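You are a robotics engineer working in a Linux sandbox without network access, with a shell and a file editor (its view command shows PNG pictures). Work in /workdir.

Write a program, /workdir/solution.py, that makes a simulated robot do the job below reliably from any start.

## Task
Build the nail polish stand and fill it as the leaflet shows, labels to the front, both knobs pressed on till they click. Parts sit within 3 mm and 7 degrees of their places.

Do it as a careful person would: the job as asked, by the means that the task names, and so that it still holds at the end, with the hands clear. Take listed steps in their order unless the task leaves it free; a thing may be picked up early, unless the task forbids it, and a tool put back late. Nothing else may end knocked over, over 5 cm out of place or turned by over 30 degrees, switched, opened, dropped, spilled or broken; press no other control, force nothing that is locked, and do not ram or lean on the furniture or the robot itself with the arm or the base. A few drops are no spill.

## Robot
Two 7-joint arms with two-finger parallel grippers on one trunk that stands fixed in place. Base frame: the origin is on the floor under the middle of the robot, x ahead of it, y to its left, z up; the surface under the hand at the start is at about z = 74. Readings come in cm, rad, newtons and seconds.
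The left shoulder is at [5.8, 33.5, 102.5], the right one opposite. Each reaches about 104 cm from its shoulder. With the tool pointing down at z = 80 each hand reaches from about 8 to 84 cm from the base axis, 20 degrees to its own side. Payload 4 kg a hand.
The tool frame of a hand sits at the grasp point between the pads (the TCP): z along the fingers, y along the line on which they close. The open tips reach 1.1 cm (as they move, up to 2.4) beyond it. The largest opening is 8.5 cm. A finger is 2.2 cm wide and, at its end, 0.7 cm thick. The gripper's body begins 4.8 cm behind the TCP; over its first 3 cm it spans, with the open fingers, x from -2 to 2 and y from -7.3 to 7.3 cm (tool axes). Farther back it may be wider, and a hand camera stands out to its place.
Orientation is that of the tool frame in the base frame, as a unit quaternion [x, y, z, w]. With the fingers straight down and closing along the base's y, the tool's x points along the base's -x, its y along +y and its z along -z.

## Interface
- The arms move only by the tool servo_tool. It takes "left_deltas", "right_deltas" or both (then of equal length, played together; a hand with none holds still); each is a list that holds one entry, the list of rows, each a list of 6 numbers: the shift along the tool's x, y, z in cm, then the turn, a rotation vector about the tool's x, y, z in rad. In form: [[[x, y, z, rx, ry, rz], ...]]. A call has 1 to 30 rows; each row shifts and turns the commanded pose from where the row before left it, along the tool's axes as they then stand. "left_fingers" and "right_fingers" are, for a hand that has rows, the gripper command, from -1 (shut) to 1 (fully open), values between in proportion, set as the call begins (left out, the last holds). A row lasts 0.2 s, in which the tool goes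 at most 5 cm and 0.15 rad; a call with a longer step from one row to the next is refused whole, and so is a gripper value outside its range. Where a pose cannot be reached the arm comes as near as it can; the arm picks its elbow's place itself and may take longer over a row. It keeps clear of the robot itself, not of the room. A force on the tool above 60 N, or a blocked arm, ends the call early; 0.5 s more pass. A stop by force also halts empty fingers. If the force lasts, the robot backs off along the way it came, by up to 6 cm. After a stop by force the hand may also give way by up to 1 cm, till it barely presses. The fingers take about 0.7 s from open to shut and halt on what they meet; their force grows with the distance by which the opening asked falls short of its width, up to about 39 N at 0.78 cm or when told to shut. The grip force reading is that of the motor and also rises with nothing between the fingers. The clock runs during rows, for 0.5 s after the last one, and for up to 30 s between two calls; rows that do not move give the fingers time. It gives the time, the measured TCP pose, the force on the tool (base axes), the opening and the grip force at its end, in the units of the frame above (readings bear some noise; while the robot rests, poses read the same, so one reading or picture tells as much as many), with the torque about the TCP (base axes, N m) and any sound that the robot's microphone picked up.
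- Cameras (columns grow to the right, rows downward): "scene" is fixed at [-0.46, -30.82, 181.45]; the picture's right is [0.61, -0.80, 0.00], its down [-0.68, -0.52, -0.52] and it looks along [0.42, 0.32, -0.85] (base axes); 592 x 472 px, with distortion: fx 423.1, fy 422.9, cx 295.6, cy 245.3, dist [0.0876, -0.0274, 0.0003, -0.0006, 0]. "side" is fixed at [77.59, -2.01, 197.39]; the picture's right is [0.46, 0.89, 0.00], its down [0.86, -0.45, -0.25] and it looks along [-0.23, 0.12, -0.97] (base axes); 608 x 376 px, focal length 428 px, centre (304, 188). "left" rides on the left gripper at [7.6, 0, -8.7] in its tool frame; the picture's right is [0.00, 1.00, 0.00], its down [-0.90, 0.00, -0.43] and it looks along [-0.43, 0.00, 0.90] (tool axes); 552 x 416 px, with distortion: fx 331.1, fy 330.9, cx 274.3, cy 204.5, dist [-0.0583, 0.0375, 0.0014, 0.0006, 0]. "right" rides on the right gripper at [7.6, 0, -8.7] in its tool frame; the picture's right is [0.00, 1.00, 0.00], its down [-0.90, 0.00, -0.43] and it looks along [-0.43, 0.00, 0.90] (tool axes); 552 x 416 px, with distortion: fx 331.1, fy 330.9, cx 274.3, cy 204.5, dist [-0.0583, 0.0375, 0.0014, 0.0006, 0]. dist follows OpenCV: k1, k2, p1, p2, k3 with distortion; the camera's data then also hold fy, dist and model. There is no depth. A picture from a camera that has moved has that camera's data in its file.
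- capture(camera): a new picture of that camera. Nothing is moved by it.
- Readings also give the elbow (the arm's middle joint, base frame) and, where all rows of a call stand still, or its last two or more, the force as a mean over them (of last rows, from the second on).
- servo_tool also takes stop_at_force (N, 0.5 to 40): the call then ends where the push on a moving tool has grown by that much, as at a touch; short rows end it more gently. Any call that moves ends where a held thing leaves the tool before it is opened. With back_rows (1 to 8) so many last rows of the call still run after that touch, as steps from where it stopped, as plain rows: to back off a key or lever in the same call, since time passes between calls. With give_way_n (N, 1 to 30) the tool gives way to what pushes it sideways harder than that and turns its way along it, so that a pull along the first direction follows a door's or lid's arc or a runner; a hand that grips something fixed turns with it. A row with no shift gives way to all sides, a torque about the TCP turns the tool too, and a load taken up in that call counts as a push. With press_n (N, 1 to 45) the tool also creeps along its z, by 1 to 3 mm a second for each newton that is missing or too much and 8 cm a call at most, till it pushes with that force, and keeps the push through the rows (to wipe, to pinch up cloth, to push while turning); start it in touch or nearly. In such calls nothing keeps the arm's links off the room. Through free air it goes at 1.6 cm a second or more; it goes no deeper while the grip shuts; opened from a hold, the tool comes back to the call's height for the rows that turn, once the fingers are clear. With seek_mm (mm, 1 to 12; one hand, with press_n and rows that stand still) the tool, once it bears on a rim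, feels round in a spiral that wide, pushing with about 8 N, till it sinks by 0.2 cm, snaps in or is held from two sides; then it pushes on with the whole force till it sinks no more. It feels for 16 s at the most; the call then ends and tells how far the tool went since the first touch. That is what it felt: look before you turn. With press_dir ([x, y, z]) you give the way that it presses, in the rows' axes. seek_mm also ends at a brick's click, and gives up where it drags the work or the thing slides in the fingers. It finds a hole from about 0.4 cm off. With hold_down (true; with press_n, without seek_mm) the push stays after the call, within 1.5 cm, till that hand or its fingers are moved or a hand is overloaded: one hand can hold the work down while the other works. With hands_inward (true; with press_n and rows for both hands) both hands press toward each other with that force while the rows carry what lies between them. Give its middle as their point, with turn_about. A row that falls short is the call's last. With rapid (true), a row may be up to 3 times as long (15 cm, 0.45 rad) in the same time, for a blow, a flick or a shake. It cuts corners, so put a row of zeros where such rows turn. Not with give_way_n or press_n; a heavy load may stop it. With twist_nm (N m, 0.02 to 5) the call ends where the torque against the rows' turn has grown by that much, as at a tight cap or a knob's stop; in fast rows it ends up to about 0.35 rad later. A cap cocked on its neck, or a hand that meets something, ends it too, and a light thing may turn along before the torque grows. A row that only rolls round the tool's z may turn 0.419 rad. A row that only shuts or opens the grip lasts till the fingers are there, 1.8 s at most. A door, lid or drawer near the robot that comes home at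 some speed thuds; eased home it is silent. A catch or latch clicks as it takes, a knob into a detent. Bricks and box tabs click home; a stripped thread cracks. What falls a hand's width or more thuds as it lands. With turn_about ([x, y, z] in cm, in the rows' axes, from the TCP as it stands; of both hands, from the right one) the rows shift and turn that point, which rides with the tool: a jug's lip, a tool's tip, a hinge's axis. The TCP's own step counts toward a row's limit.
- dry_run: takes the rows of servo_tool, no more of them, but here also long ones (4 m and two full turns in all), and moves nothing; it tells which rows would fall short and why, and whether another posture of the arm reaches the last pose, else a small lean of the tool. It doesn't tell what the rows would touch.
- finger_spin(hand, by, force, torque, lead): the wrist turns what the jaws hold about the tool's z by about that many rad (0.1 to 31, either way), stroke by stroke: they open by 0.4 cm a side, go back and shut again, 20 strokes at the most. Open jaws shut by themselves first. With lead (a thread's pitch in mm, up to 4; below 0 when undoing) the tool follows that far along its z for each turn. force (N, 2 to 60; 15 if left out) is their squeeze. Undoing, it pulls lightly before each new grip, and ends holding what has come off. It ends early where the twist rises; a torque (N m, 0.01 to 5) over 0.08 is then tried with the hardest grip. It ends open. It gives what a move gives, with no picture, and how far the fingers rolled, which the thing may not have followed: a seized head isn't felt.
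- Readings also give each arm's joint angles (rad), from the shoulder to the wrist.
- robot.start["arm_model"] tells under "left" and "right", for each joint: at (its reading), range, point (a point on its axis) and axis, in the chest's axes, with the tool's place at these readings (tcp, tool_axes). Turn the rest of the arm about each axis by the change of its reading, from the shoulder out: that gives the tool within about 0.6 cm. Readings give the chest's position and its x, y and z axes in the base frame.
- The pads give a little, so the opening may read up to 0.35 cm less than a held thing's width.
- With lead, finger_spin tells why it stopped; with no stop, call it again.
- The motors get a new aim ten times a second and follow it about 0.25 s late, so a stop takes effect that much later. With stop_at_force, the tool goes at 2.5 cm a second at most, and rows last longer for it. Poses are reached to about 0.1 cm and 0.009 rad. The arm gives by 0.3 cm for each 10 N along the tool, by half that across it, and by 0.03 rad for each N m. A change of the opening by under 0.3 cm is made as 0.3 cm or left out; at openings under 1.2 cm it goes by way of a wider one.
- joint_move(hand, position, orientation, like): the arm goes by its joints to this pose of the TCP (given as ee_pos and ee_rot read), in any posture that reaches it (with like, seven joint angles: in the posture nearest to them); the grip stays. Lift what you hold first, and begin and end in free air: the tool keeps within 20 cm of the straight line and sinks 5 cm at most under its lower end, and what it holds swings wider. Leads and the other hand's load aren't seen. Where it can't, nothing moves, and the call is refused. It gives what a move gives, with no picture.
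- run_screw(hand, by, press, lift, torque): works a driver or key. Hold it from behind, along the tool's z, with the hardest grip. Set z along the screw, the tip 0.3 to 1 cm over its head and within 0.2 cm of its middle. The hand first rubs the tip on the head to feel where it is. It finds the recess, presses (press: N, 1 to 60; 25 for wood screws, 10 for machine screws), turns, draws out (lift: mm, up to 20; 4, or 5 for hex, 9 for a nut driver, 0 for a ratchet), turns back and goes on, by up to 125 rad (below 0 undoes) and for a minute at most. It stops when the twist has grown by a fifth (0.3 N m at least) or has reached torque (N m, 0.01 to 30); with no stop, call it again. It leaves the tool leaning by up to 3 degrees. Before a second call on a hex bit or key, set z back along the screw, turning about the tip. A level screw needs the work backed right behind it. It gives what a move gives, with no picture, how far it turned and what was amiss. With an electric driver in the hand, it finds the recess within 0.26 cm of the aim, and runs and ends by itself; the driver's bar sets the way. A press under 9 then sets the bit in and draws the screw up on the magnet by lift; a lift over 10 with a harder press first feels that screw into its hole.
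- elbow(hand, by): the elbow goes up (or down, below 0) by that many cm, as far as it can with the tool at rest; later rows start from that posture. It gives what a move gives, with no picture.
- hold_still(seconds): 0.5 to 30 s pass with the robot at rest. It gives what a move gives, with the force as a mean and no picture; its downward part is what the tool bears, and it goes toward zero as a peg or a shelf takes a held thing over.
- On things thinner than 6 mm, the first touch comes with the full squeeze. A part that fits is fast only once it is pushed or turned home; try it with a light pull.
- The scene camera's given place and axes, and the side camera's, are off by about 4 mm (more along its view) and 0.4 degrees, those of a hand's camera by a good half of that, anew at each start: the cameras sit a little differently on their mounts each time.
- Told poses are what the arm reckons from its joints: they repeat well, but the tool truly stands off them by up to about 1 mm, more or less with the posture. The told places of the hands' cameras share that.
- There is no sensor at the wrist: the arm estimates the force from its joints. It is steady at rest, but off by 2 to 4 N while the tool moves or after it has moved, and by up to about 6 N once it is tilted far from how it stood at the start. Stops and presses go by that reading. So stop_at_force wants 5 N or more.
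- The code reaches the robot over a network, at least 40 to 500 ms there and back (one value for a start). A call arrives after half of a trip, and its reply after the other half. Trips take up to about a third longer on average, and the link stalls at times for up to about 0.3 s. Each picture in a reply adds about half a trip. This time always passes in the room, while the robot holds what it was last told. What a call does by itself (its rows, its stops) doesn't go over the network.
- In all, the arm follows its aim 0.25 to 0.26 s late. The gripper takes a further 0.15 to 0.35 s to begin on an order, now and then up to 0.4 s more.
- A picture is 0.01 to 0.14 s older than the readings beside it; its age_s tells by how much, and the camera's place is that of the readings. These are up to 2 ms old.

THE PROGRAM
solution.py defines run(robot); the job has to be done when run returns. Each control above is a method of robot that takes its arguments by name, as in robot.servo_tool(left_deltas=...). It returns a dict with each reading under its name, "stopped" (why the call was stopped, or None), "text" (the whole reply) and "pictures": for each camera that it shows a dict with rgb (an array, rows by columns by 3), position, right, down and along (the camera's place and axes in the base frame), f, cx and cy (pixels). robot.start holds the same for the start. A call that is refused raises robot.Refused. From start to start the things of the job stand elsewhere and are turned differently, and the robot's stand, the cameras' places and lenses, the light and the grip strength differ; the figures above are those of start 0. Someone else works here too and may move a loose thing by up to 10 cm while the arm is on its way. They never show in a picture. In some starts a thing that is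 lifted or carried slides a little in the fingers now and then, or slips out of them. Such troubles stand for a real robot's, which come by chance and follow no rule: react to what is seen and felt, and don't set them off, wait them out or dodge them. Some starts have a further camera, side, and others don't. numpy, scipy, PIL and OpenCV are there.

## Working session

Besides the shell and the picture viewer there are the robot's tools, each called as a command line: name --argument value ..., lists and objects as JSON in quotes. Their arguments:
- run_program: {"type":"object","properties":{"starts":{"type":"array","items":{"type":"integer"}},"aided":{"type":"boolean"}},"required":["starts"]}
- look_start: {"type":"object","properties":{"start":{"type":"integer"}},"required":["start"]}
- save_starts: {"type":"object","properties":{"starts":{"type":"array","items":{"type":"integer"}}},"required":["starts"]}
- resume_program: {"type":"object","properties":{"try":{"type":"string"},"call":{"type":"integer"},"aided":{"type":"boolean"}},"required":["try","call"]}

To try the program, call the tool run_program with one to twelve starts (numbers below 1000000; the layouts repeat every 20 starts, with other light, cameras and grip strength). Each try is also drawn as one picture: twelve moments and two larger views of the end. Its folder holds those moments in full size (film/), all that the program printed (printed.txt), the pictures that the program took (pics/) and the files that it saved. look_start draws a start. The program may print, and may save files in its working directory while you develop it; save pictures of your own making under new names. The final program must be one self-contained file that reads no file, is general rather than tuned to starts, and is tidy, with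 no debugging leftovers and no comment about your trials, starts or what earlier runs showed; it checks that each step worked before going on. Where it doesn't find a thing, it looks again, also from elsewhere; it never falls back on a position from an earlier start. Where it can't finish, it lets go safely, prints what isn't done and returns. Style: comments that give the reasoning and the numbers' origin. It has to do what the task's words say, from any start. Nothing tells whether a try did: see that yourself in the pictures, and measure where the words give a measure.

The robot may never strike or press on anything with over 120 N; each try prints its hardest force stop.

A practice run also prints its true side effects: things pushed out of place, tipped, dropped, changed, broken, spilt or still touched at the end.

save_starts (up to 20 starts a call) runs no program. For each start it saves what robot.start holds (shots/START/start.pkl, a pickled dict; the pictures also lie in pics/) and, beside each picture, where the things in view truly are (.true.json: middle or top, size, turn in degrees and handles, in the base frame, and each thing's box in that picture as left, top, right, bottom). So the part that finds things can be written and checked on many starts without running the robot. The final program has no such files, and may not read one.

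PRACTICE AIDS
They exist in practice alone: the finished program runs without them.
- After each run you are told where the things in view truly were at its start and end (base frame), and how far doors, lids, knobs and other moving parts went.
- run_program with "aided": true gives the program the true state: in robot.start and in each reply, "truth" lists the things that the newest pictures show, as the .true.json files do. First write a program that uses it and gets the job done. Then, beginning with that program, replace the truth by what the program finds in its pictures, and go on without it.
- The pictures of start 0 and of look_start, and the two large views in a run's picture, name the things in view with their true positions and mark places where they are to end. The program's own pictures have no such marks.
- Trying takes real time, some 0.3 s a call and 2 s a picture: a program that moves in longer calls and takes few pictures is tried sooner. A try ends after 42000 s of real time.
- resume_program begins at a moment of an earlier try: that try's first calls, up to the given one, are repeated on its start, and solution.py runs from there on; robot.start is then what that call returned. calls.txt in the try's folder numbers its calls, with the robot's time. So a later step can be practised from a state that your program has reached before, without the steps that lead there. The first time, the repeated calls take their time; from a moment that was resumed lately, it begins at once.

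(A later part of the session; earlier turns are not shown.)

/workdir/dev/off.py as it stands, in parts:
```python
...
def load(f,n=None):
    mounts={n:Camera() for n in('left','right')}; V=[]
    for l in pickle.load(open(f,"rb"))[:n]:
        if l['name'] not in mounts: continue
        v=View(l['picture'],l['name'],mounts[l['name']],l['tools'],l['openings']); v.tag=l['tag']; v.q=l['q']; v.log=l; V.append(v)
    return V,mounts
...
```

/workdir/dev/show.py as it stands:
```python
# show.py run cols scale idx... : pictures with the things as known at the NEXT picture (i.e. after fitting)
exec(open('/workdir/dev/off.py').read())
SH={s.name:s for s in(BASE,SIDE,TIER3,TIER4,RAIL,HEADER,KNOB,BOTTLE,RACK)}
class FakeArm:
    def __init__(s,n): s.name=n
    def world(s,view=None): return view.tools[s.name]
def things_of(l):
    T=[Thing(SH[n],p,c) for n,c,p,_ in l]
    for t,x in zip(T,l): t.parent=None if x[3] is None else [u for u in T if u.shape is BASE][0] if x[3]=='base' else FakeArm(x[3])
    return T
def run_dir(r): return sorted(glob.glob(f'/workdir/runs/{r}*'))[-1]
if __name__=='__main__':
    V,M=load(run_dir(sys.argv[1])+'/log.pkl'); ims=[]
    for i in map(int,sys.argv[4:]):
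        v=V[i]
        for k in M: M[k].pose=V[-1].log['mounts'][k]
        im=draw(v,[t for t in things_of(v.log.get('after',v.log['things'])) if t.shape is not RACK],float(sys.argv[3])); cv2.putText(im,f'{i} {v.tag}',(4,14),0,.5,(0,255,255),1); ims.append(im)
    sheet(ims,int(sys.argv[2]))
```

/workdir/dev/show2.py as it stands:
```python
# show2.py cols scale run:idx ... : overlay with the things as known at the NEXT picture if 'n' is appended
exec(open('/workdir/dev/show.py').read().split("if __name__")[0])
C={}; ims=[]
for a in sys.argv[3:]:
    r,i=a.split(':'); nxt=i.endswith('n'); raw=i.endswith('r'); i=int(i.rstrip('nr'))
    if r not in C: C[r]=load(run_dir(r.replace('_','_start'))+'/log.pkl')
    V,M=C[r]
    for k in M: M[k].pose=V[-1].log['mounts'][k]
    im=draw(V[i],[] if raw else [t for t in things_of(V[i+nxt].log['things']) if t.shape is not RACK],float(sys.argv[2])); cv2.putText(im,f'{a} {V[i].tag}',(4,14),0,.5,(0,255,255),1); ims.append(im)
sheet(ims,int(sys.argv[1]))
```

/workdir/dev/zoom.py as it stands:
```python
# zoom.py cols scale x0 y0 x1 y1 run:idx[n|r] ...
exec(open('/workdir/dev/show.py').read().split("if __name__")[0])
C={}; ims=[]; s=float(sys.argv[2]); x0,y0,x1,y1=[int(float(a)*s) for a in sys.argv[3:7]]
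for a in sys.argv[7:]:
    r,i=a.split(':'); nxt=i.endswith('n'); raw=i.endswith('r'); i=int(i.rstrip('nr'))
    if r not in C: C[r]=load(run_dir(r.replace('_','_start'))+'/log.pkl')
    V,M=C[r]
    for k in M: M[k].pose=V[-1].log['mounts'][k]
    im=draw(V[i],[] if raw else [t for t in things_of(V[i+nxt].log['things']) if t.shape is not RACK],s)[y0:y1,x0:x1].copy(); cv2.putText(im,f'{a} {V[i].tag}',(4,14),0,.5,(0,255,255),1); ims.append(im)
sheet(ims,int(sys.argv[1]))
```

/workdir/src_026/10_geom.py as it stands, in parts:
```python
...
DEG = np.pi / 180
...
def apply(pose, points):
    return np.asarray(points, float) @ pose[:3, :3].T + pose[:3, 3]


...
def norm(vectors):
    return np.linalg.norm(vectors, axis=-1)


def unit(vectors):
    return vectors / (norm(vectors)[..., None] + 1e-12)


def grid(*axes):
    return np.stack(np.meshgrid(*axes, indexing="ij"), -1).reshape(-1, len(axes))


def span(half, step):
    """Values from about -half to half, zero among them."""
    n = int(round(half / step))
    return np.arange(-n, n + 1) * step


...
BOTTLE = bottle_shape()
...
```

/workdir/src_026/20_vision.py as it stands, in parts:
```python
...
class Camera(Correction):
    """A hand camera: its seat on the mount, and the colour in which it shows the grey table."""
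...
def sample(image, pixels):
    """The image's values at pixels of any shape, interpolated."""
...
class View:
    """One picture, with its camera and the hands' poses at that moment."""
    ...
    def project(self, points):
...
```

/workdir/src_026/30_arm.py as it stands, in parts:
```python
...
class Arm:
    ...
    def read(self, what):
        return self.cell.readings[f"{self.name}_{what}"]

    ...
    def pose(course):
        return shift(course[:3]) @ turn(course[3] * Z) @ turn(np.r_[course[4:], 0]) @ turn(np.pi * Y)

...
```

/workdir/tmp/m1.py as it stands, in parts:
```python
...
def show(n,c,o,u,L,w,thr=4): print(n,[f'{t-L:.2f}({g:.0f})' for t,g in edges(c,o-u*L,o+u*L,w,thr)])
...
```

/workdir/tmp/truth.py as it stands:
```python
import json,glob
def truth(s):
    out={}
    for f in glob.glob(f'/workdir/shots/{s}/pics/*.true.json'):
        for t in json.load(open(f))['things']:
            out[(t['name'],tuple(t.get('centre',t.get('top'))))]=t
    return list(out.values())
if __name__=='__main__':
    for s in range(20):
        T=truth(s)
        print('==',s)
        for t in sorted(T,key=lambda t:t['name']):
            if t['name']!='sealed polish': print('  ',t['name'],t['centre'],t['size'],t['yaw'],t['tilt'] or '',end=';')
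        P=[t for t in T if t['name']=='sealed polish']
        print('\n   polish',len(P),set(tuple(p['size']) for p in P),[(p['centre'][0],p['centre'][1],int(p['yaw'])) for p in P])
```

View /workdir/tmp/a.png

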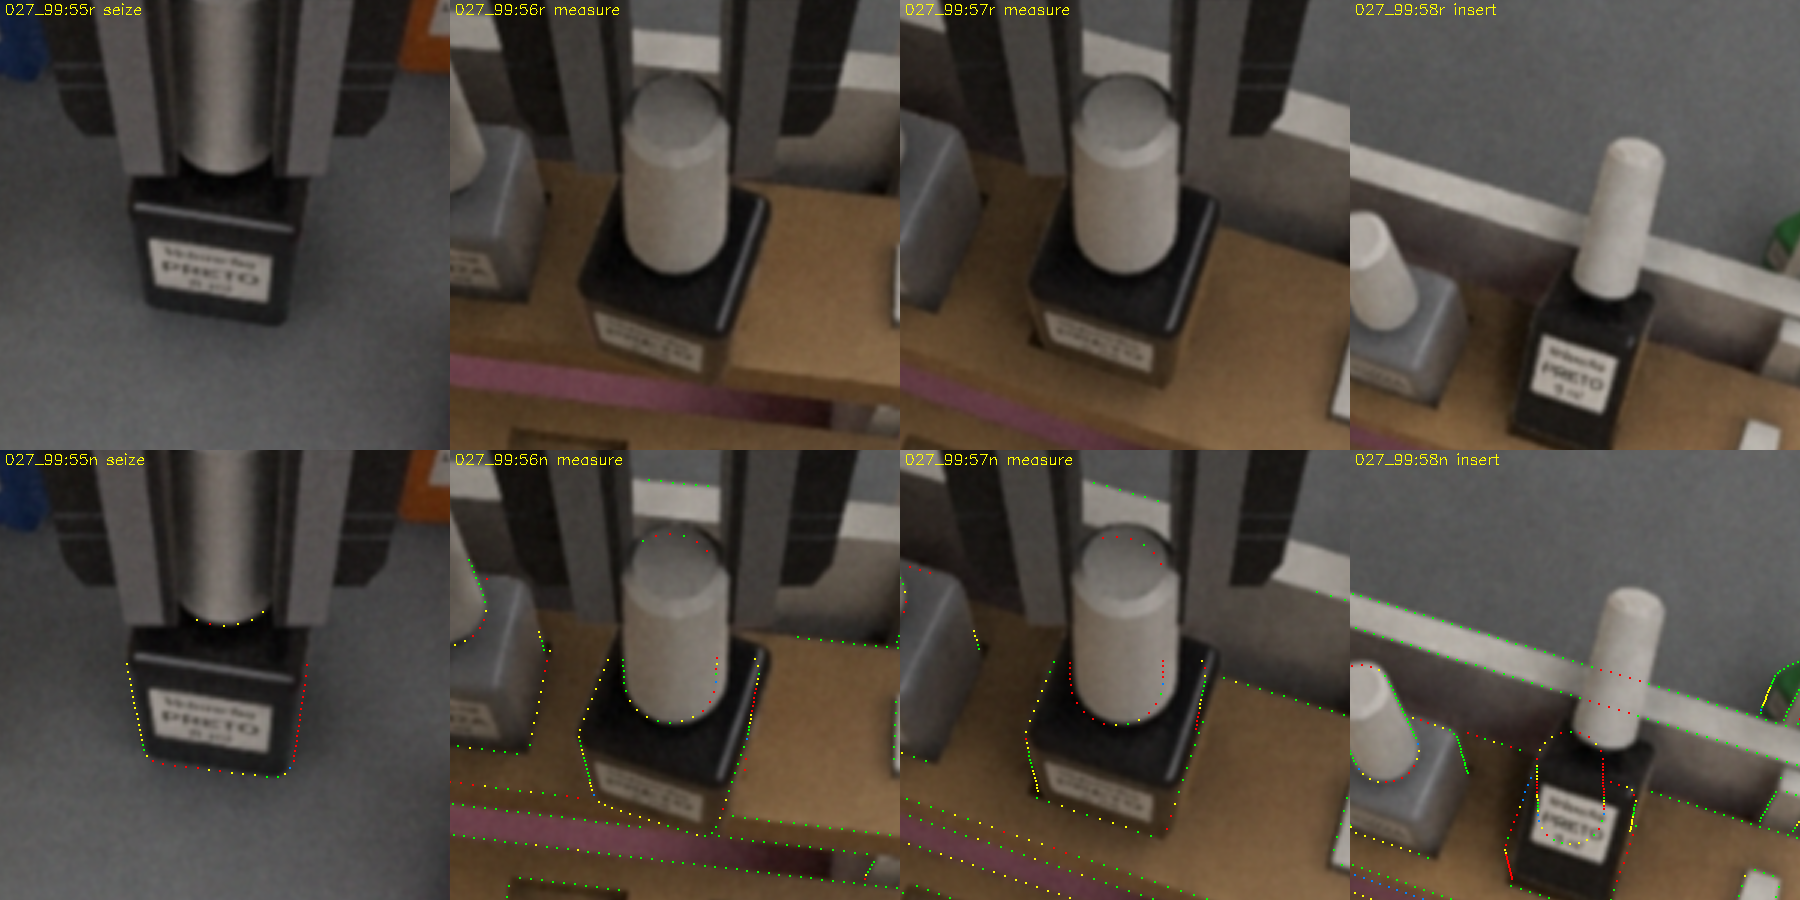

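```bash
cd /workdir && cat dev/aid.py dev/off.py; ls -d runs/0*; cat > tmp/b1.py <<'E'
import glob,re
for d in sorted(glob.glob('/workdir/runs/0[12]*')):
    try: L=open(d+'/notes.txt').read().split('\n')
    except: continue
    part=None; lean=None; n=0
    for i,l in enumerate(L):
        if l.startswith('=='): part=l[3:]; 
        if l.startswith('pre') and 'grasp' in l: lean=l.split('grasp')[1]
        if l.startswith('  pic'): pic=l.split()[1]
        if part and 'bottle' in part:
            if l.startswith('grip'): n+=1; g=l.split()[1:3]
            if l.startswith('  loose'): print(d[14:],part[:6],pic,g,lean[15:22],L[i-1][2:12],L[i-1][-4:],l[2:],L[i+1][:4] if 'SLID' in L[i+1] else '')
    print(d[14:],n)
E
python3 tmp/b1.py | cut -c1-170
```

```text
# ---- development aids (never part of the final program)
import pickle,time,sys
np.set_printoptions(precision=3,suppress=True,linewidth=200,floatmode='fixed')
KIND={'stand base':BASE,'stepped side':SIDE,'back rail':RAIL,'header sign':HEADER,'three-well tier':TIER3,'four-well tier':TIER4,'sealed polish':BOTTLE}
LOG=[]; TAG=['']; _TXT=[]
def note(*a):
    _TXT.append(' '.join(str(x) for x in a))
def save_log(extra=None):
    pickle.dump(LOG,open('log.pkl','wb')); open('notes.txt','w').write('\n'.join(_TXT)+'\n')
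def sv(a,b=None):
    s=step_between(np.eye(4),a) if b is None else step_between(a,b)
    return np.r_[s[:3],s[3:]/DEG]
def from_truth(T):
    return [Thing(KIND[t['name']],shift(t['centre'])@turn(t['yaw']*DEG*Z)@shift(-KIND[t['name']].middle)) for t in T if t['name'] in KIND]
def dump_things(c):
    return [(t.shape.name,t.colour,t.pose.copy(),None if t.parent is None else t.parent.name if t.parent in c.arms else 'base') for t in c.things]
def _look(s,arm):
    if s.laid_out is not None and not TAG[0]: TAG[0]='x'; pickle.dump(dict(cards=s.cards.astype(np.float32),lettering=s.lettering,laid_out=s.laid_out.points[np.unique(s.laid_out.convex_hull)]),open('first.pkl','wb'))
    r=s.robot.capture(camera=arm.name); p=r['pictures'][arm.name]
    d=dict(tag=sys._getframe(1).f_code.co_name,picture=p,name=arm.name,tools={a.name:a.world() for a in s.arms},openings={a.name:a.read('grip_width') for a in s.arms},q=arm.read('joint angles'),truth=r.get('truth'),things=dump_things(s),mounts={k:m.pose.copy() for k,m in s.mounts.items()})
    LOG.append(d); note('  pic',len(LOG)-1,arm.name,d['tag'])
    v=View(p,arm.name,s.mounts[arm.name],d['tools'],d['openings']); v.index=len(LOG)-1
    return v
Cell.look=_look
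_run=run
def run(robot):
    try: _run(robot)
    except Exception:
        import traceback; note(traceback.format_exc()); print(traceback.format_exc()[-300:])
    finally: save_log()
_call=Cell.call
def _c(s,control,**k):
    r=_call(s,control,**k); snd={a:b for a,b in s.readings.items() if 'sound' in a or 'heard' in a}
    if r or snd: note('  !',s.readings['clock'],sys._getframe(1).f_code.co_name,r,snd or '')
    return r
Cell.call=_c
def noted(tag,x):
    note(tag,np.round(x,2)); return x
_ir=Arm.in_reach
def _in_reach(s,c):
    r=_ir(s,c)
    if not r: note('SHORT dry',s.name,c[0].round(1),c[-1].round(1),round(max(s.strain(s.pose(x)) for x in c),2))
    return r
Arm.in_reach=_in_reach
_fo=Arm.follow
def _follow(s,c,*a,**k):
    r=_fo(s,c,*a,**k)
    if r==FELL_SHORT: note('SHORT',sys._getframe(2).f_code.co_name,s.name,sv(s.pose(c[-1]),s.aim).round(1),s.read('joint angles'))
    return r
Arm.follow=_follow
"offline helpers: exec the src modules, load logs, draw overlays"
import glob,pickle,sys,time,json
for f in sorted(glob.glob('/workdir/src/*.py')): exec(compile(open(f).read(),f,'exec'))
np.set_printoptions(precision=3,suppress=True,linewidth=200,sign=' ',floatmode='fixed')
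sys.path.insert(0,'/workdir/tmp')
from truth import truth
KIND={'stand base':BASE,'stepped side':SIDE,'back rail':RAIL,'header sign':HEADER,'three-well tier':TIER3,'four-well tier':TIER4,'sealed polish':BOTTLE}
def true_things(s):
    return [Thing(KIND[t['name']],shift(t['centre'])@turn(t['yaw']*DEG*Z)@shift(-KIND[t['name']].middle)) for t in truth(s%20)]
def load(f,n=None):
    mounts={n:Camera() for n in('left','right')}; V=[]
    for l in pickle.load(open(f,"rb"))[:n]:
        if l['name'] not in mounts: continue
        v=View(l['picture'],l['name'],mounts[l['name']],l['tools'],l['openings']); v.tag=l['tag']; v.q=l['q']; v.log=l; V.append(v)
    return V,mounts
def draw(v,things,scale=2,scene=None,flip=True,crop=None):
    im=cv2.resize(np.clip(v.rgb[...,::-1],0,255).astype(np.uint8),None,fx=scale,fy=scale,interpolation=cv2.INTER_CUBIC)
    for t in things:
        m=Match(v,t,things if scene is None else scene,2)
        if not len(m.points): continue
        miss,tr=m.misses(1.)
        for p,a,b,w in zip(m.pixels,miss,tr,m.weight):
            c=(255,128,0) if w==0 else (0,255,0) if abs(a)<.4 and b>0 else (0,255,255) if abs(a)<1 and b>0 else (0,0,255)
            q=np.round((p+.5)*scale-.5).astype(int); im[q[1]:q[1]+1+(scale>2),q[0]:q[0]+1+(scale>2)]=c
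    im=np.ascontiguousarray(im[::-1,::-1]) if flip else im
    if crop: im=im[int(crop[1]*scale):int(crop[3]*scale),int(crop[0]*scale):int(crop[2]*scale)]
    return im
def sheet(ims,cols,out='/workdir/tmp/a.png'):
    H=max(i.shape[0] for i in ims);W=max(i.shape[1] for i in ims)
    M=np.zeros((H*((len(ims)+cols-1)//cols),W*cols,3),np.uint8)
    for k,i in enumerate(ims): M[k//cols*H:k//cols*H+i.shape[0],k%cols*W:k%cols*W+i.shape[1]]=i
    cv2.imwrite(out,M)
def sv(a,b=None):
    s=step_between(np.eye(4),a) if b is None else step_between(a,b)
    return np.r_[s[:3],s[3:]/DEG]
def plane_ls(views,things,scene):
    keys={};A=[];b=[];W=[]
    for v in views:
        for t in things:
            m=Match(v,t,scene,3)
            if not len(m.points): continue
            pcs=v.outline(t,scene); miss,tr=m.misses(1.5); P=t.world(v)
            for k in range(3):
                pass
            G=np.stack([((v.project(apply(P,m.points+.01*np.eye(3)[k]))-m.pixels)*m.normal).sum(1)/.01 for k in range(3)],1)
            for p,g,e,w in zip(pcs,G,miss,tr*m.weight):
                ax=np.abs(p[3:])>1e-9
                if ax.sum()!=1 or w<.02: continue
                if not any(np.isclose(p[:3],t.shape.edges[:,:3]).all(1)): continue
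                r={}
                for k in np.nonzero(~ax)[0]: r[keys.setdefault((int(k),round(float(p[k]),2)),len(keys))]=g[k]
                A.append(r);b.append(e);W.append(w)
    M=np.zeros((len(A),len(keys)))
    for i,r in enumerate(A):
        for j,g in r.items(): M[i,j]=g
    W=np.array(W)/.3**2; H=M.T@(M*W[:,None])+np.eye(len(keys))/.3**2; x=np.linalg.solve(H,M.T@(W*b)); sd=np.sqrt(np.diag(np.linalg.inv(H)))
    for k in range(3): print(' ','xyz'[k],'  '.join(f'{v}:{v+x[j]:.3f}±{sd[j]*1000:.0f}' for (a,v),j in sorted(keys.items()) if a==k and sd[j]<.1))
def shape_ls(views,things,scene,make,p,freedom,its=6,reach=4):
    "Gauss-Newton on shape parameters of round things: misses against outline change"
    p=np.array(p,float)
    for it in range(its):
        for t in things: t.shape=make(p)
        if freedom: fit(views,things,{t:freedom for t in things},scene,(reach,))
        A=[];b=[];W=[]
        S=[make(p+.02*np.eye(len(p))[k]) for k in range(len(p))]
        for v in views:
            for t in things:
                s0=t.shape; m=Match(v,t,scene,reach)
                if len(m.points)<8: continue
                miss,tr=m.misses(reach/2); J=[]
                for s in S:
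                    t.shape=s; pc=np.hstack(v.outline(t,[])[:2]); q=v.project(apply(t.world(v),(pc[:,None,:3]+np.linspace(-.5,.5,5)[:,None]*pc[:,None,3:]).reshape(-1,3)))
                    d=q[None]-m.pixels[:,None]; j=np.argmin(norm(d),1); J.append((d[np.arange(len(j)),j]*m.normal).sum(1)/.02)
                t.shape=s0; A.append(np.array(J).T); b.append(miss); W.append(tr*m.weight)
        A=np.vstack(A);b=np.concatenate(b);W=np.concatenate(W)
        p+=np.linalg.solve(A.T@(A*W[:,None])+np.eye(len(p))*30,A.T@(W*b))
    print(p,np.sqrt((W*b*b).sum()/W.sum()))
    for t in things: t.shape=make(p)
    return p
def zoom(v,t,things,half=3,size=330,scene=None,at=None):
    c=apply(t.world(v),t.shape.middle if at is None else at); r=half*v.focal[0]/norm(c-v.camera()[:3,3]); p=v.size-1-v.project(c)
    if not v.inside(p): return np.zeros((size,size,3),np.uint8)
    sc=size/2/r; im=draw(v,things,sc,scene); im=cv2.copyMakeBorder(im,size,size,size,size,0); q=(p*sc).astype(int)+size//2
    return np.ascontiguousarray(im[q[1]:q[1]+size,q[0]:q[0]+size])
def pair_ls(pairs,make,p,freedom,its=6,reach=3,damp=30):
    p=np.array(p,float)
    for it in range(its):
        A=[];b=[];W=[]; s0=make(p); S=[make(p+.02*np.eye(len(p))[k]) for k in range(len(p))]; H=np.eye(len(p))*damp; g=np.zeros(len(p))
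        for v,t,scene in pairs:
            t.shape=s0; fit([v],[t],{t:freedom},scene,(reach,))
            m=Match(v,t,scene,reach)
            if len(m.points)<8: continue
            miss,tr=m.misses(reach/2); J=[]
            for s in S:
                t.shape=s; pc=np.hstack(v.outline(t,[])[:2]); q=v.project(apply(t.world(v),(pc[:,None,:3]+np.linspace(-.5,.5,5)[:,None]*pc[:,None,3:]).reshape(-1,3)))
                d=q[None]-m.pixels[:,None]; j=np.argmin(norm(d),1); J.append(np.clip((d[np.arange(len(j)),j]*m.normal).sum(1)/.02,-40,40))
            t.shape=s0
            for k in (0,1,5): J.append(((v.project(apply(t.world(v)@step_pose(np.eye(6)[k]*.001),m.points))-m.pixels)*m.normal).sum(1)/.001)
            A=np.array(J).T; w=tr*m.weight; F=A.T@(A*w[:,None])+np.eye(len(J))*1e-3; f=A.T@(w*miss); n=len(p); K=F[:n,n:]@np.linalg.inv(F[n:,n:]+np.eye(3))
            H+=F[:n,:n]-K@F[n:,:n]; g+=f[:n]-K@f[n:]; b.append(miss); W.append(w)
        p+=np.linalg.solve(H,g)
    b=np.concatenate(b);W=np.concatenate(W); print(len(pairs),p,np.sqrt((W*b*b).sum()/W.sum()))
    return p
runs/002_start4
runs/003_start4
runs/004_start4
runs/005_start5
runs/006_start5
runs/007_start4
runs/007_start7
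runs/008_start3
runs/009_start0
runs/010_start0
runs/011_start0
runs/012_start21
runs/012_start22
runs/012_start23
runs/012_start26
runs/013_start29
runs/013_start30
runs/013_start32
runs/013_start34
runs/013_start36
runs/013_start37
runs/013_start39
runs/014_start0
runs/014_start41
runs/014_start42
runs/014_start46
runs/014_start54
runs/014_start57
runs/015_start14
runs/016_start24
runs/016_start25
runs/016_start27
runs/017_start61
runs/017_start68
runs/017_start75
runs/017_start78
runs/018_start56
runs/018_start68
runs/018_start75
runs/018_start78
runs/019_start68
runs/020_start68
runs/021_start78
runs/022_start56
runs/023_start56
runs/024_start81
runs/024_start82
runs/025_start89
runs/025_start92
runs/026_start83
runs/026_start90
runs/027_start112
runs/027_start88
runs/027_start91
runs/027_start93
runs/027_start96
runs/027_start99
010_start0 0
011_start0 1
012_start21 0
012_start22 0
012_start23 0
012_start26 0
013_start29 0
013_start30 0
013_start32 0
013_start34 0
013_start36 0
013_start37 0
013_start39 0
014_start0 1
014_start41 3
014_start42 5
014_start46 0
014_start54 10
014_start57 10
015_start14 0
016_start24 10
016_start25 black  71 ['1.45', '38.7']  -1.000 load 0.74  722] loose 0.82 [ 0.035 -0.057  0.840  0.367 -6.402 -0.830] SLID
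016_start25 black  72 ['1.45', '38.7']  -1.000 load 0.67  164] loose 0.83 [ 0.005 -0.041  0.066  0.250 -7.503  0.228] SLID
016_start25 10
016_start27 10
017_start61 0
017_start68 5
017_start75 0
017_start78 0
018_start56 9
018_start68 10
018_start75 0
018_start78 0
019_start68 0
020_start68 0
021_start78 0
022_start56 2
023_start56 0
024_start81 0
024_start82 0
025_start89 0
025_start92 0
026_start83 14
026_start90 15
027_start112 black  57 ['1.44', '25.9']  -0.940 load 0.73  0.49 loose 0.36 0.43 [ 0.106  0.022 -0.251  0.412 -1.528  0.447] SLID
027_start112 black  60 ['1.44', '25.9']  -0.940 load 0.72  0.74 loose 0.53 0.67 [ 0.044  0.039 -0.037  0.024 -1.715 -0.220] SLID
027_start112 black  61 ['1.44', '25.9']  -0.940 load 0.78  0.72 loose 0.56 0.58 [-0.660 -0.019  1.000 -0.046  1.717 -0.779] 
027_start112 black  62 ['1.44', '25.9']  -0.940 load 0.58  0.37 loose 0.21 0.69 [-0.688 -0.005  1.090  0.054  2.031  2.440] SLID
027_start112 black  63 ['1.44', '25.9']  -0.940 load 0.77  0.51 loose 0.4 0.59 [ 0.500 -0.032 -0.738  0.286 -1.328 -3.087] SLID
027_start112 10
027_start88 10
027_start91 10
027_start93 black  57 ['1.44', '30.9']  -0.940 load 0.83  0.63 loose 0.52 0.71 [-0.556  0.055  0.807  0.002  1.517  1.911] SLID
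027_start93 orange 88 ['1.44', '30.4']  -0.985 load 0.81  0.87 loose 0.7 0.81 [-0.155 -0.087  0.240 -0.951  0.837 -0.458] SLID
027_start93 10
027_start96 10
027_start99 black  56 ['1.43', '44.3']  -1.000 load 0.4 [ 0.01 loose 0.0 0.51 [ 0.145  0.059  2.779 -0.541 -1.788  8.204] SLID
027_start99 black  57 ['1.43', '44.3']  -1.000 load 0.8 [ 0.83 loose 0.67 0.69 [ 0.116 -0.035 -0.177 -0.480 -0.524  3.442] 
027_start99 12
```

```bash
cd /workdir && python3 dev/zoom.py 6 2.6 220 60 335 250 016_25:70r 016_25:71r 016_25:72r 027_93:56r 027_93:57r 027_93:58r 027_112:56r 027_112:57r 027_112:58r 027_112:60r 027_112:62r 027_112:64r 027_93:87r 027_93:88r 027_93:89r 027_99:55r 027_99:56r 027_99:57r; sed -n 249,262p runs/027_start112/notes.txt | cut -c1-150
```

```text
SEEN 2 [ 0.099  0.017 -0.812  0.047  0.071 -0.778]
  pic 63 right measure
  load 0.77 [-0.028  0.019 -0.001  0.275 -0.103 -3.351] 0.51
  loose 0.4 0.59 [ 0.500 -0.032 -0.738  0.286 -1.328 -3.087]
SLID
  stand 0.97 [-0.003  0.012 -0.029 -0.007] lean [ 0.410 -0.427]
    align 0 0.04
lowered [-0.024  0.047  0.094 -0.024  0.047  0.100] [-1.500 -1.200  4.600]
  pic 64 right measure
  load 0.85 [-0.006  0.042  0.013  1.110 -0.684  1.428] 0.78
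  stand 0.97 [0.007 0.000 0.008 0.004] lean [ 0.455 -0.527]
SEEN 3 [0.098 0.070 0.096 0.058 0.112 0.032]
  pic 65 right insert
  stand 0.97 [ 0.021  0.002 -0.010  0.001] lean [ 0.311 -0.273]
```

View /workdir/tmp/a.png

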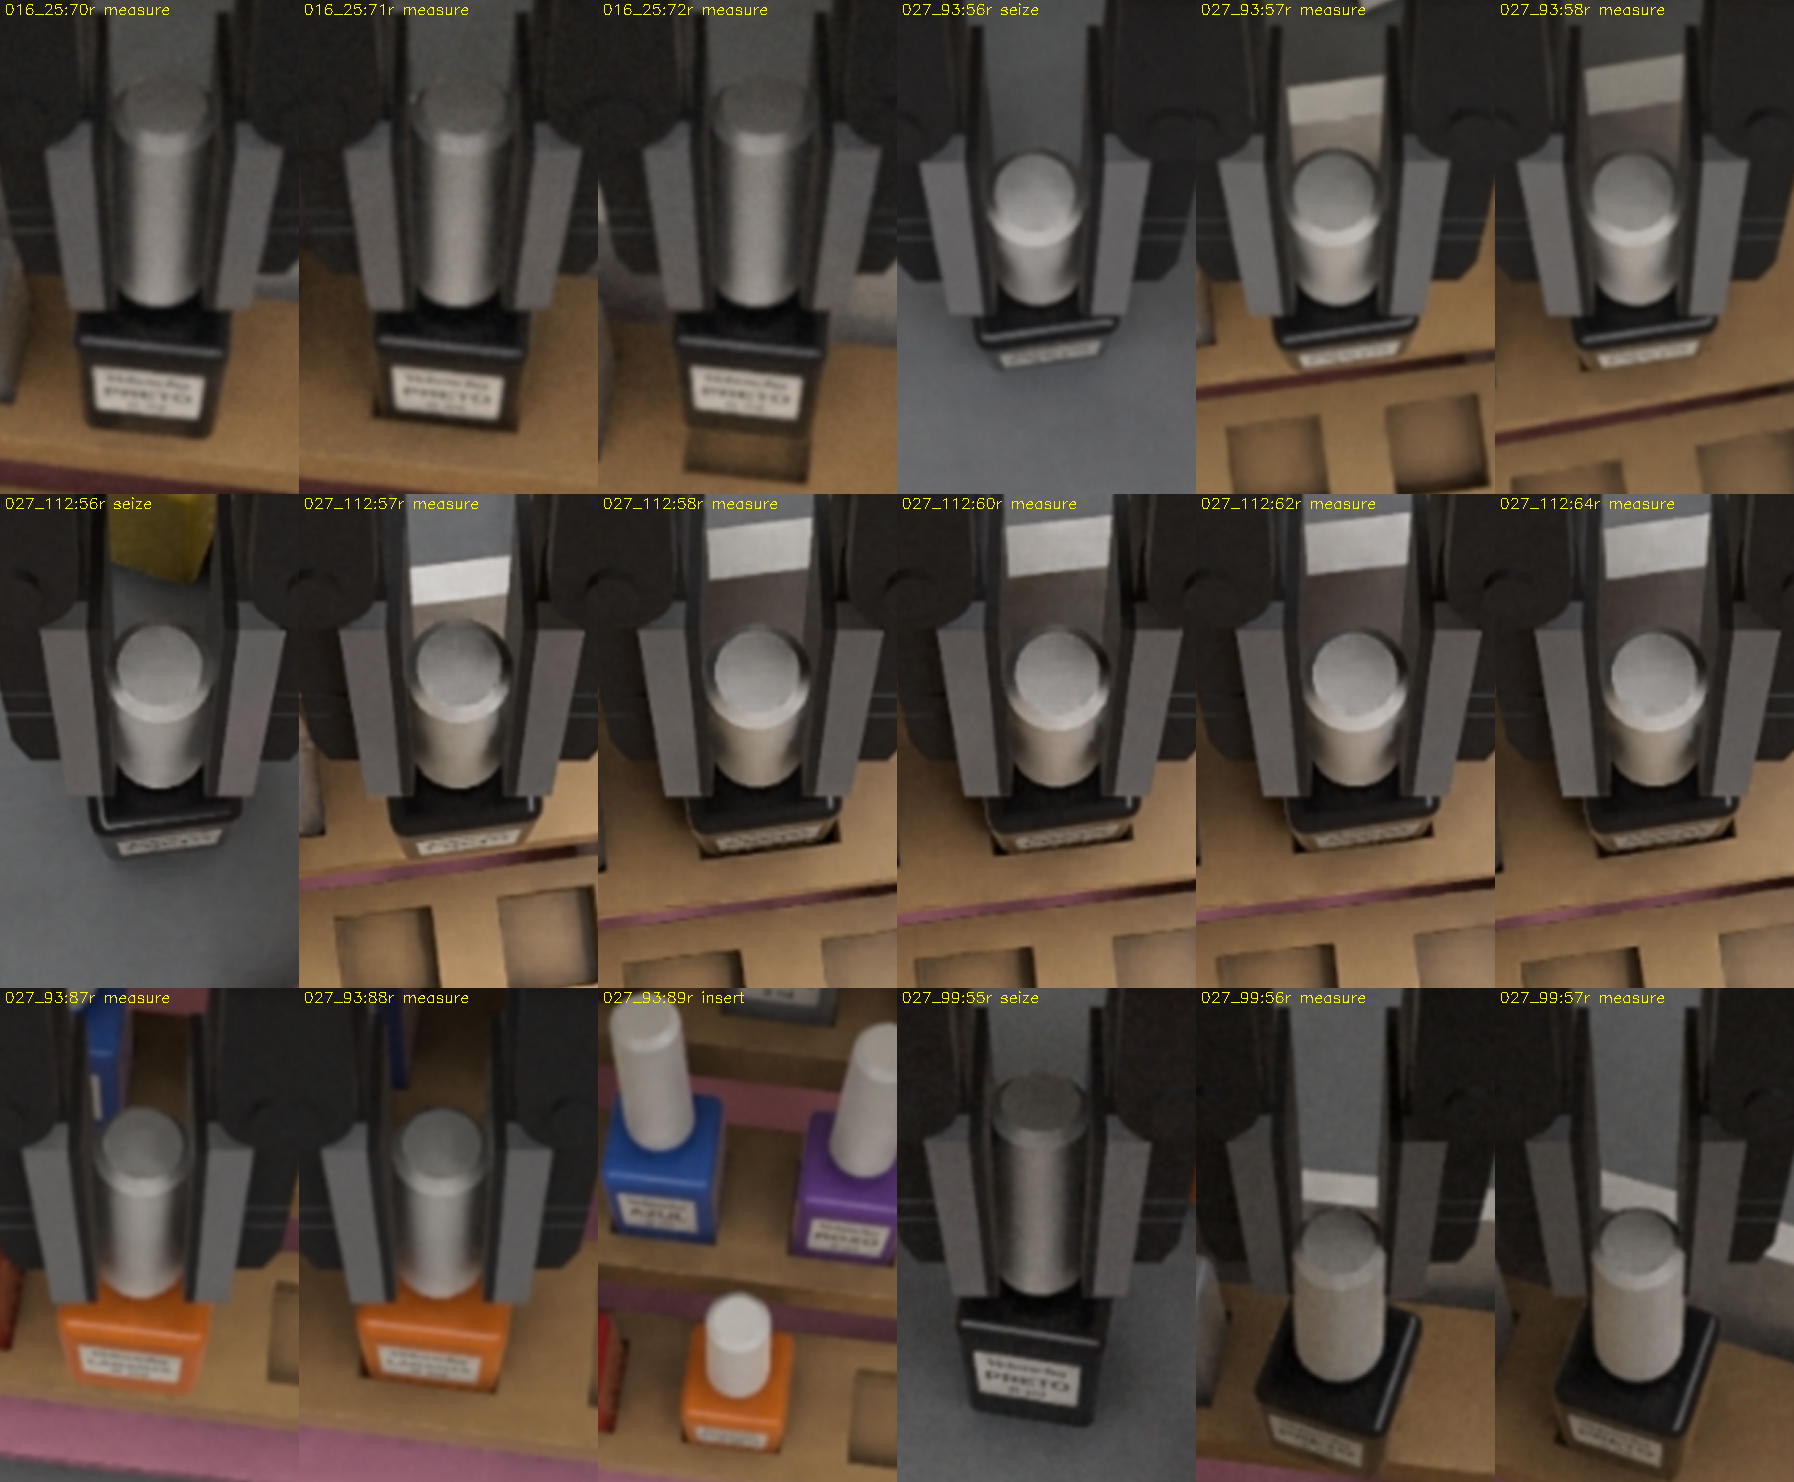

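```bash
cd /workdir && cat > tmp/b2.py <<'E'
exec(open('/workdir/dev/show.py').read().split("if __name__")[0])
out=[]
for d in sorted(glob.glob('/workdir/runs/0[12]*')):
    if int(d[14:17])<13: continue
    try: L=pickle.load(open(d+'/log.pkl','rb'))
    except Exception as e: continue
    mounts={n:Camera() for n in('left','right')}
    for l in L[:14]:
        if l['name'] in mounts: View(l['picture'],l['name'],mounts[l['name']],l['tools'],l['openings'])
    for i,l in enumerate(L[:-1]):
        if l['tag'] in('seize','pick') and L[i+1]['tag']=='measure':
            held=[x for x in L[i+1]['things'] if x[3]==l['name']]
            if held and held[0][0] in('bottle','knob'):
                j=i+1
                while j<len(L) and L[j]['tag']=='measure': j+=1
                out.append((d[14:].replace('start',''),i,L[i:j+1],mounts[l['name']].grey))
pickle.dump(out,open('/workdir/tmp/held.pkl','wb')); print(len(out),collections.Counter(o[0] for o in out))
E
python3 tmp/b2.py
```

```text
144 Counter({'027_93': 14, '027_96': 13, '027_99': 13, '016_24': 12, '016_27': 12, '027_112': 12, '027_88': 12, '027_91': 12, '026_90': 11, '016_25': 10, '026_83': 9, '017_68': 7, '018_56': 2, '018_68': 2, '017_61': 1, '017_75': 1, '017_78': 1})
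```

```bash
cd /workdir && cat > tmp/b3.py <<'E'
exec(open('/workdir/dev/show.py').read().split("if __name__")[0])
H=pickle.load(open('/workdir/tmp/held.pkl','rb'))
def mk(l,grey):
    c=Camera(); c.grey=grey; c.pose=l['mounts'][l['name']]
    return View(l['picture'],l['name'],c,l['tools'],l['openings'])
def detail(v):
    g=np.log(v.rgb.min(-1)+20); return cv2.GaussianBlur(g,(0,0),1.0)-cv2.GaussianBlur(g,(0,0),2.5)
def drift(a,b,t):
    pts=np.vstack([grid(span(1.0,0.1),[-1.3],np.arange(1.1,3.2,0.1)),grid(span(0.3,0.1),[0],np.arange(2,7.9,0.07))])
    px=np.unique(a.project(apply(t.world(a),pts)).round(),axis=0)
    ref=unit(sample(detail(a),px)); sh=grid(span(5,.5),span(8,.5))
    c=unit(sample(detail(b),px+sh[:,None]))@ref
    return c[len(c)//2],c.max(),sh[c.argmax()],c[norm(sh)>=6].max()
if __name__=='__main__':
  R=[]
  for r,i,L,grey in H:
    t=[t for t in things_of(L[1]['things']) if isinstance(t.parent,FakeArm)][0]
    if t.shape is not BOTTLE: continue
    V=[mk(l,grey) for l in L[:-1]]
    lean=np.arccos(-t.pose[2,2])/DEG*np.sign(t.pose[0,2])
    D=[drift(V[0],v,t) for v in V[1:]]; R.append([d[:2] for d in D[:2]]+[(np.nan,np.nan)]*(len(D)<2))
    if min(d[0] for d in D)<0.8: print(r,i,t.colour,round(lean),' | '.join(f'{a:.2f} {b:.2f} {s[0]},{s[1]} ({f:.2f})' for a,b,s,f in D[:4]))
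  print(len(R),np.nanpercentile(np.array(R).reshape(-1,4),[2,10,50],axis=0))
E
python3 tmp/b3.py
```

```text
016_24 101 orange 0 0.65 0.96 1.0,-1.0 (0.12) | 0.64 0.96 1.0,-1.0 (0.16)
026_83 92 grey 0 0.79 0.79 0.0,0.0 (0.07) | 0.76 0.76 0.0,0.0 (0.07)
027_112 56 black 20 0.97 0.97 0.0,0.0 (0.21) | 0.41 0.87 -0.5,2.0 (0.63) | 0.90 0.92 -0.5,0.5 (0.29) | 0.09 0.86 0.0,2.5 (0.61)
027_99 55 black 0 0.03 0.15 -5.0,-4.5 (0.15) | 0.03 0.15 -5.0,-5.5 (0.15)
114 [[ 0.801  0.840  0.672  0.838]
 [ 0.930  0.932  0.916  0.921]
 [ 0.980  0.980  0.966  0.967]]
```

```bash
cd /workdir && cat > tmp/b4.py <<'E'
import glob,re,collections,numpy as np
S=collections.defaultdict(list)
for d in sorted(glob.glob('/workdir/runs/0[2-9]*')):
    if int(d[14:17])<22: continue
    try: L=open(d+'/notes.txt').read().split('\n')
    except: continue
    for l in L:
        if l.startswith('  pic'): pic,tag=l.split()[1],l.split()[3]
        if l.startswith('  in place'):
            w=l.split(); S[(tag if tag in('insert','inspect') else 'survey',w[-3])].append((float(w[-2]),float(w[-1]),d[14:].replace('start','')+':'+pic+w[2][:3]))
for k,v in sorted(S.items()):
    print(k,len(v),'share',[(a,c) for a,b,c in sorted(v)[:4]],'off',[(b,c) for a,b,c in sorted(v,key=lambda x:-x[1])[:4]])
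E
python3 tmp/b4.py | sed "s/'//g"; grep -n "== header" -A22 runs/027_start99/notes.txt | cut -c1-160 | tail -n +14 | head -5;  grep -n "pic 128 " -A20 runs/027_start99/notes.txt | cut -c1-160; python3 dev/show2.py 2 1.5 027_99:130n 027_99:131n
```

```text
(insert, bottle) 80 share [(0.71, 027_99:58bla), (0.91, 027_93:94yel), (0.93, 027_99:83red), (0.94, 026_90:93bla)] off [(0.2, 027_99:58bla), (0.18, 026_83:110blu), (0.18, 027_93:94yel), (0.18, 027_96:83gre)]
(insert, header) 7 share [(0.93, 026_90:199hea), (0.94, 027_112:106hea), (0.99, 027_88:99hea), (0.99, 027_96:129hea)] off [(0.64, 027_99:131hea), (0.31, 026_90:199hea), (0.21, 027_112:106hea), (0.21, 027_96:129hea)]
(insert, knob) 10 share [(0.85, 027_112:111kno), (0.89, 027_88:104kno), (0.89, 027_91:104kno), (0.9, 026_90:204kno)] off [(0.21, 027_112:116kno), (0.18, 026_90:204kno), (0.17, 027_91:104kno), (0.12, 027_112:111kno)]
(insert, rail) 9 share [(1.0, 027_93:43bac), (1.0, 027_91:43bac), (1.0, 026_90:43bac), (1.0, 027_99:43bac)] off [(0.35, 027_96:73bac), (0.28, 026_83:43bac), (0.27, 027_88:43bac), (0.25, 027_112:43bac)]
(insert, side) 23 share [(0.95, 025_89:50sid), (0.96, 024_82:49sid), (0.96, 025_89:77sid), (0.96, 024_82:18sid)] off [(0.1, 026_90:23sid), (0.09, 027_91:23sid), (0.08, 027_99:18sid), (0.07, 027_112:23sid)]
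(insert, tier) 33 share [(0.98, 027_91:38thr), (0.98, 025_89:262thr), (0.98, 027_88:38thr), (0.98, 027_88:33fou)] off [(0.22, 026_83:38thr), (0.13, 024_82:54thr), (0.11, 025_89:82thr), (0.11, 027_88:28thr)]
(inspect, bottle) 123 share [(0.35, 027_99:94bla), (0.87, 027_112:101gre), (0.87, 027_112:117gre), (0.88, 027_112:101bla)] off [(0.2, 027_93:95gre), (0.19, 027_93:95gre), (0.18, 026_90:157bla), (0.18, 027_112:117gre)]
(inspect, header) 4 share [(0.98, 027_91:110hea), (0.98, 027_88:110hea), (0.99, 027_112:117hea), (1.0, 027_99:156hea)] off [(0.23, 027_112:117hea), (0.23, 027_88:110hea), (0.17, 027_91:110hea), (0.15, 027_99:156hea)]
(inspect, knob) 8 share [(0.68, 027_112:117kno), (0.81, 027_99:156kno), (0.9, 027_112:117kno), (0.91, 027_99:156kno)] off [(0.17, 027_112:117kno), (0.12, 027_88:110kno), (0.11, 027_91:110kno), (0.11, 027_99:156kno)]
(inspect, rail) 13 share [(0.95, 027_91:110bac), (0.97, 027_91:94bac), (0.97, 027_99:94bac), (0.98, 027_112:117bac)] off [(0.22, 026_90:157bac), (0.22, 027_99:94bac), (0.2, 027_96:124bac), (0.2, 027_99:156bac)]
(inspect, side) 26 share [(0.89, 027_112:117sid), (0.9, 027_99:156sid), (0.91, 027_99:94sid), (0.91, 027_99:126sid)] off [(0.16, 027_91:110sid), (0.16, 027_96:124sid), (0.16, 027_99:156sid), (0.14, 026_90:184sid)]
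(inspect, tier) 39 share [(0.84, 027_93:95fou), (0.9, 027_91:94fou), (0.92, 027_112:101thr), (0.93, 027_99:156fou)] off [(0.23, 027_93:95fou), (0.21, 027_88:94fou), (0.21, 027_99:156fou), (0.17, 027_93:95thr)]
(survey, bottle) 180 share [(0.36, 027_99:108bla), (0.86, 026_83:227pin), (0.87, 026_83:184pin), (0.87, 026_83:165pin)] off [(0.21, 022_56:77bro), (0.21, 027_93:116yel), (0.21, 027_93:145gre), (0.21, 027_93:145yel)]
(survey, header) 9 share [(0.94, 026_90:236hea), (0.94, 027_93:145hea), (0.95, 026_90:252hea), (0.97, 027_93:164hea)] off [(0.36, 027_93:145hea), (0.29, 027_93:116hea), (0.21, 027_99:145hea), (0.17, 026_90:220hea)]
(survey, knob) 5 share [(0.83, 027_93:145kno), (0.88, 026_90:220kno), (0.88, 026_90:236kno), (0.89, 026_90:252kno)] off [(0.26, 027_93:145kno), (0.18, 026_90:220kno), (0.18, 026_90:236kno), (0.17, 026_90:252kno)]
(survey, rail) 23 share [(0.93, 027_99:108bac), (0.97, 027_99:145bac), (0.98, 026_83:71bac), (0.98, 026_90:76bac)] off [(0.19, 027_93:116bac), (0.17, 027_93:145bac), (0.14, 026_90:173bac), (0.14, 027_93:164bac)]
(survey, side) 72 share [(0.82, 025_89:110sid), (0.85, 025_89:134sid), (0.85, 025_89:153sid), (0.89, 026_90:173sid)] off [(0.14, 022_56:13sid), (0.11, 027_99:108sid), (0.09, 022_56:77sid), (0.09, 022_56:91sid)]
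(survey, tier) 85 share [(0.57, 025_89:110fou), (0.82, 027_99:108fou), (0.84, 027_93:145fou), (0.85, 027_99:145fou)] off [(0.15, 025_89:110fou), (0.14, 027_93:116thr), (0.14, 027_93:145thr), (0.14, 027_93:164thr)]
380-  pic 95 left survey
381-  pic 96 left survey
382-  pic 97 left survey
383-  pic 98 left survey
384-  pic 99 left survey
497:  pic 128 left seize
498-closed 0.87
499-  pic 129 left measure
500-  load 0.85 [-0.026 -0.111 -0.015 -0.109  0.030  0.325] 1.0
501-  loose 0.85 0.88 [-0.002 -0.106 -0.029 -0.118  0.028  0.288]
502-  stand 0.9 [ 0.088 -0.142  0.023 -0.054] lean [ 0.351 -0.154]
503-    align 0 0.027
504-lowered [-0.090  0.007  0.160 -0.089 -0.012  0.049] [0.600 0.800 2.200]
505-  pic 130 left measure
506-  load 0.92 [-0.042 -0.121  0.022 -0.113  0.032  0.340] 1.0
507-  stand 0.92 [-0.016 -0.010 -0.003  0.034] lean [ 0.351 -0.110]
508-SEEN 0 [-0.071  0.002  0.119 -0.071 -0.011  0.012]
509-  pic 131 left insert
510-  stand 0.92 [ 0.008  0.021 -0.007 -0.006] lean [ 0.319 -0.060]
511-  in place header 0.99 0.64
512-TROUBLE the header did not stay in its place 1274.7
513-  pic 132 left survey
514-  pic 133 left survey
515-  pic 134 left survey
516-  pic 135 left survey
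517-  pic 136 left survey
```

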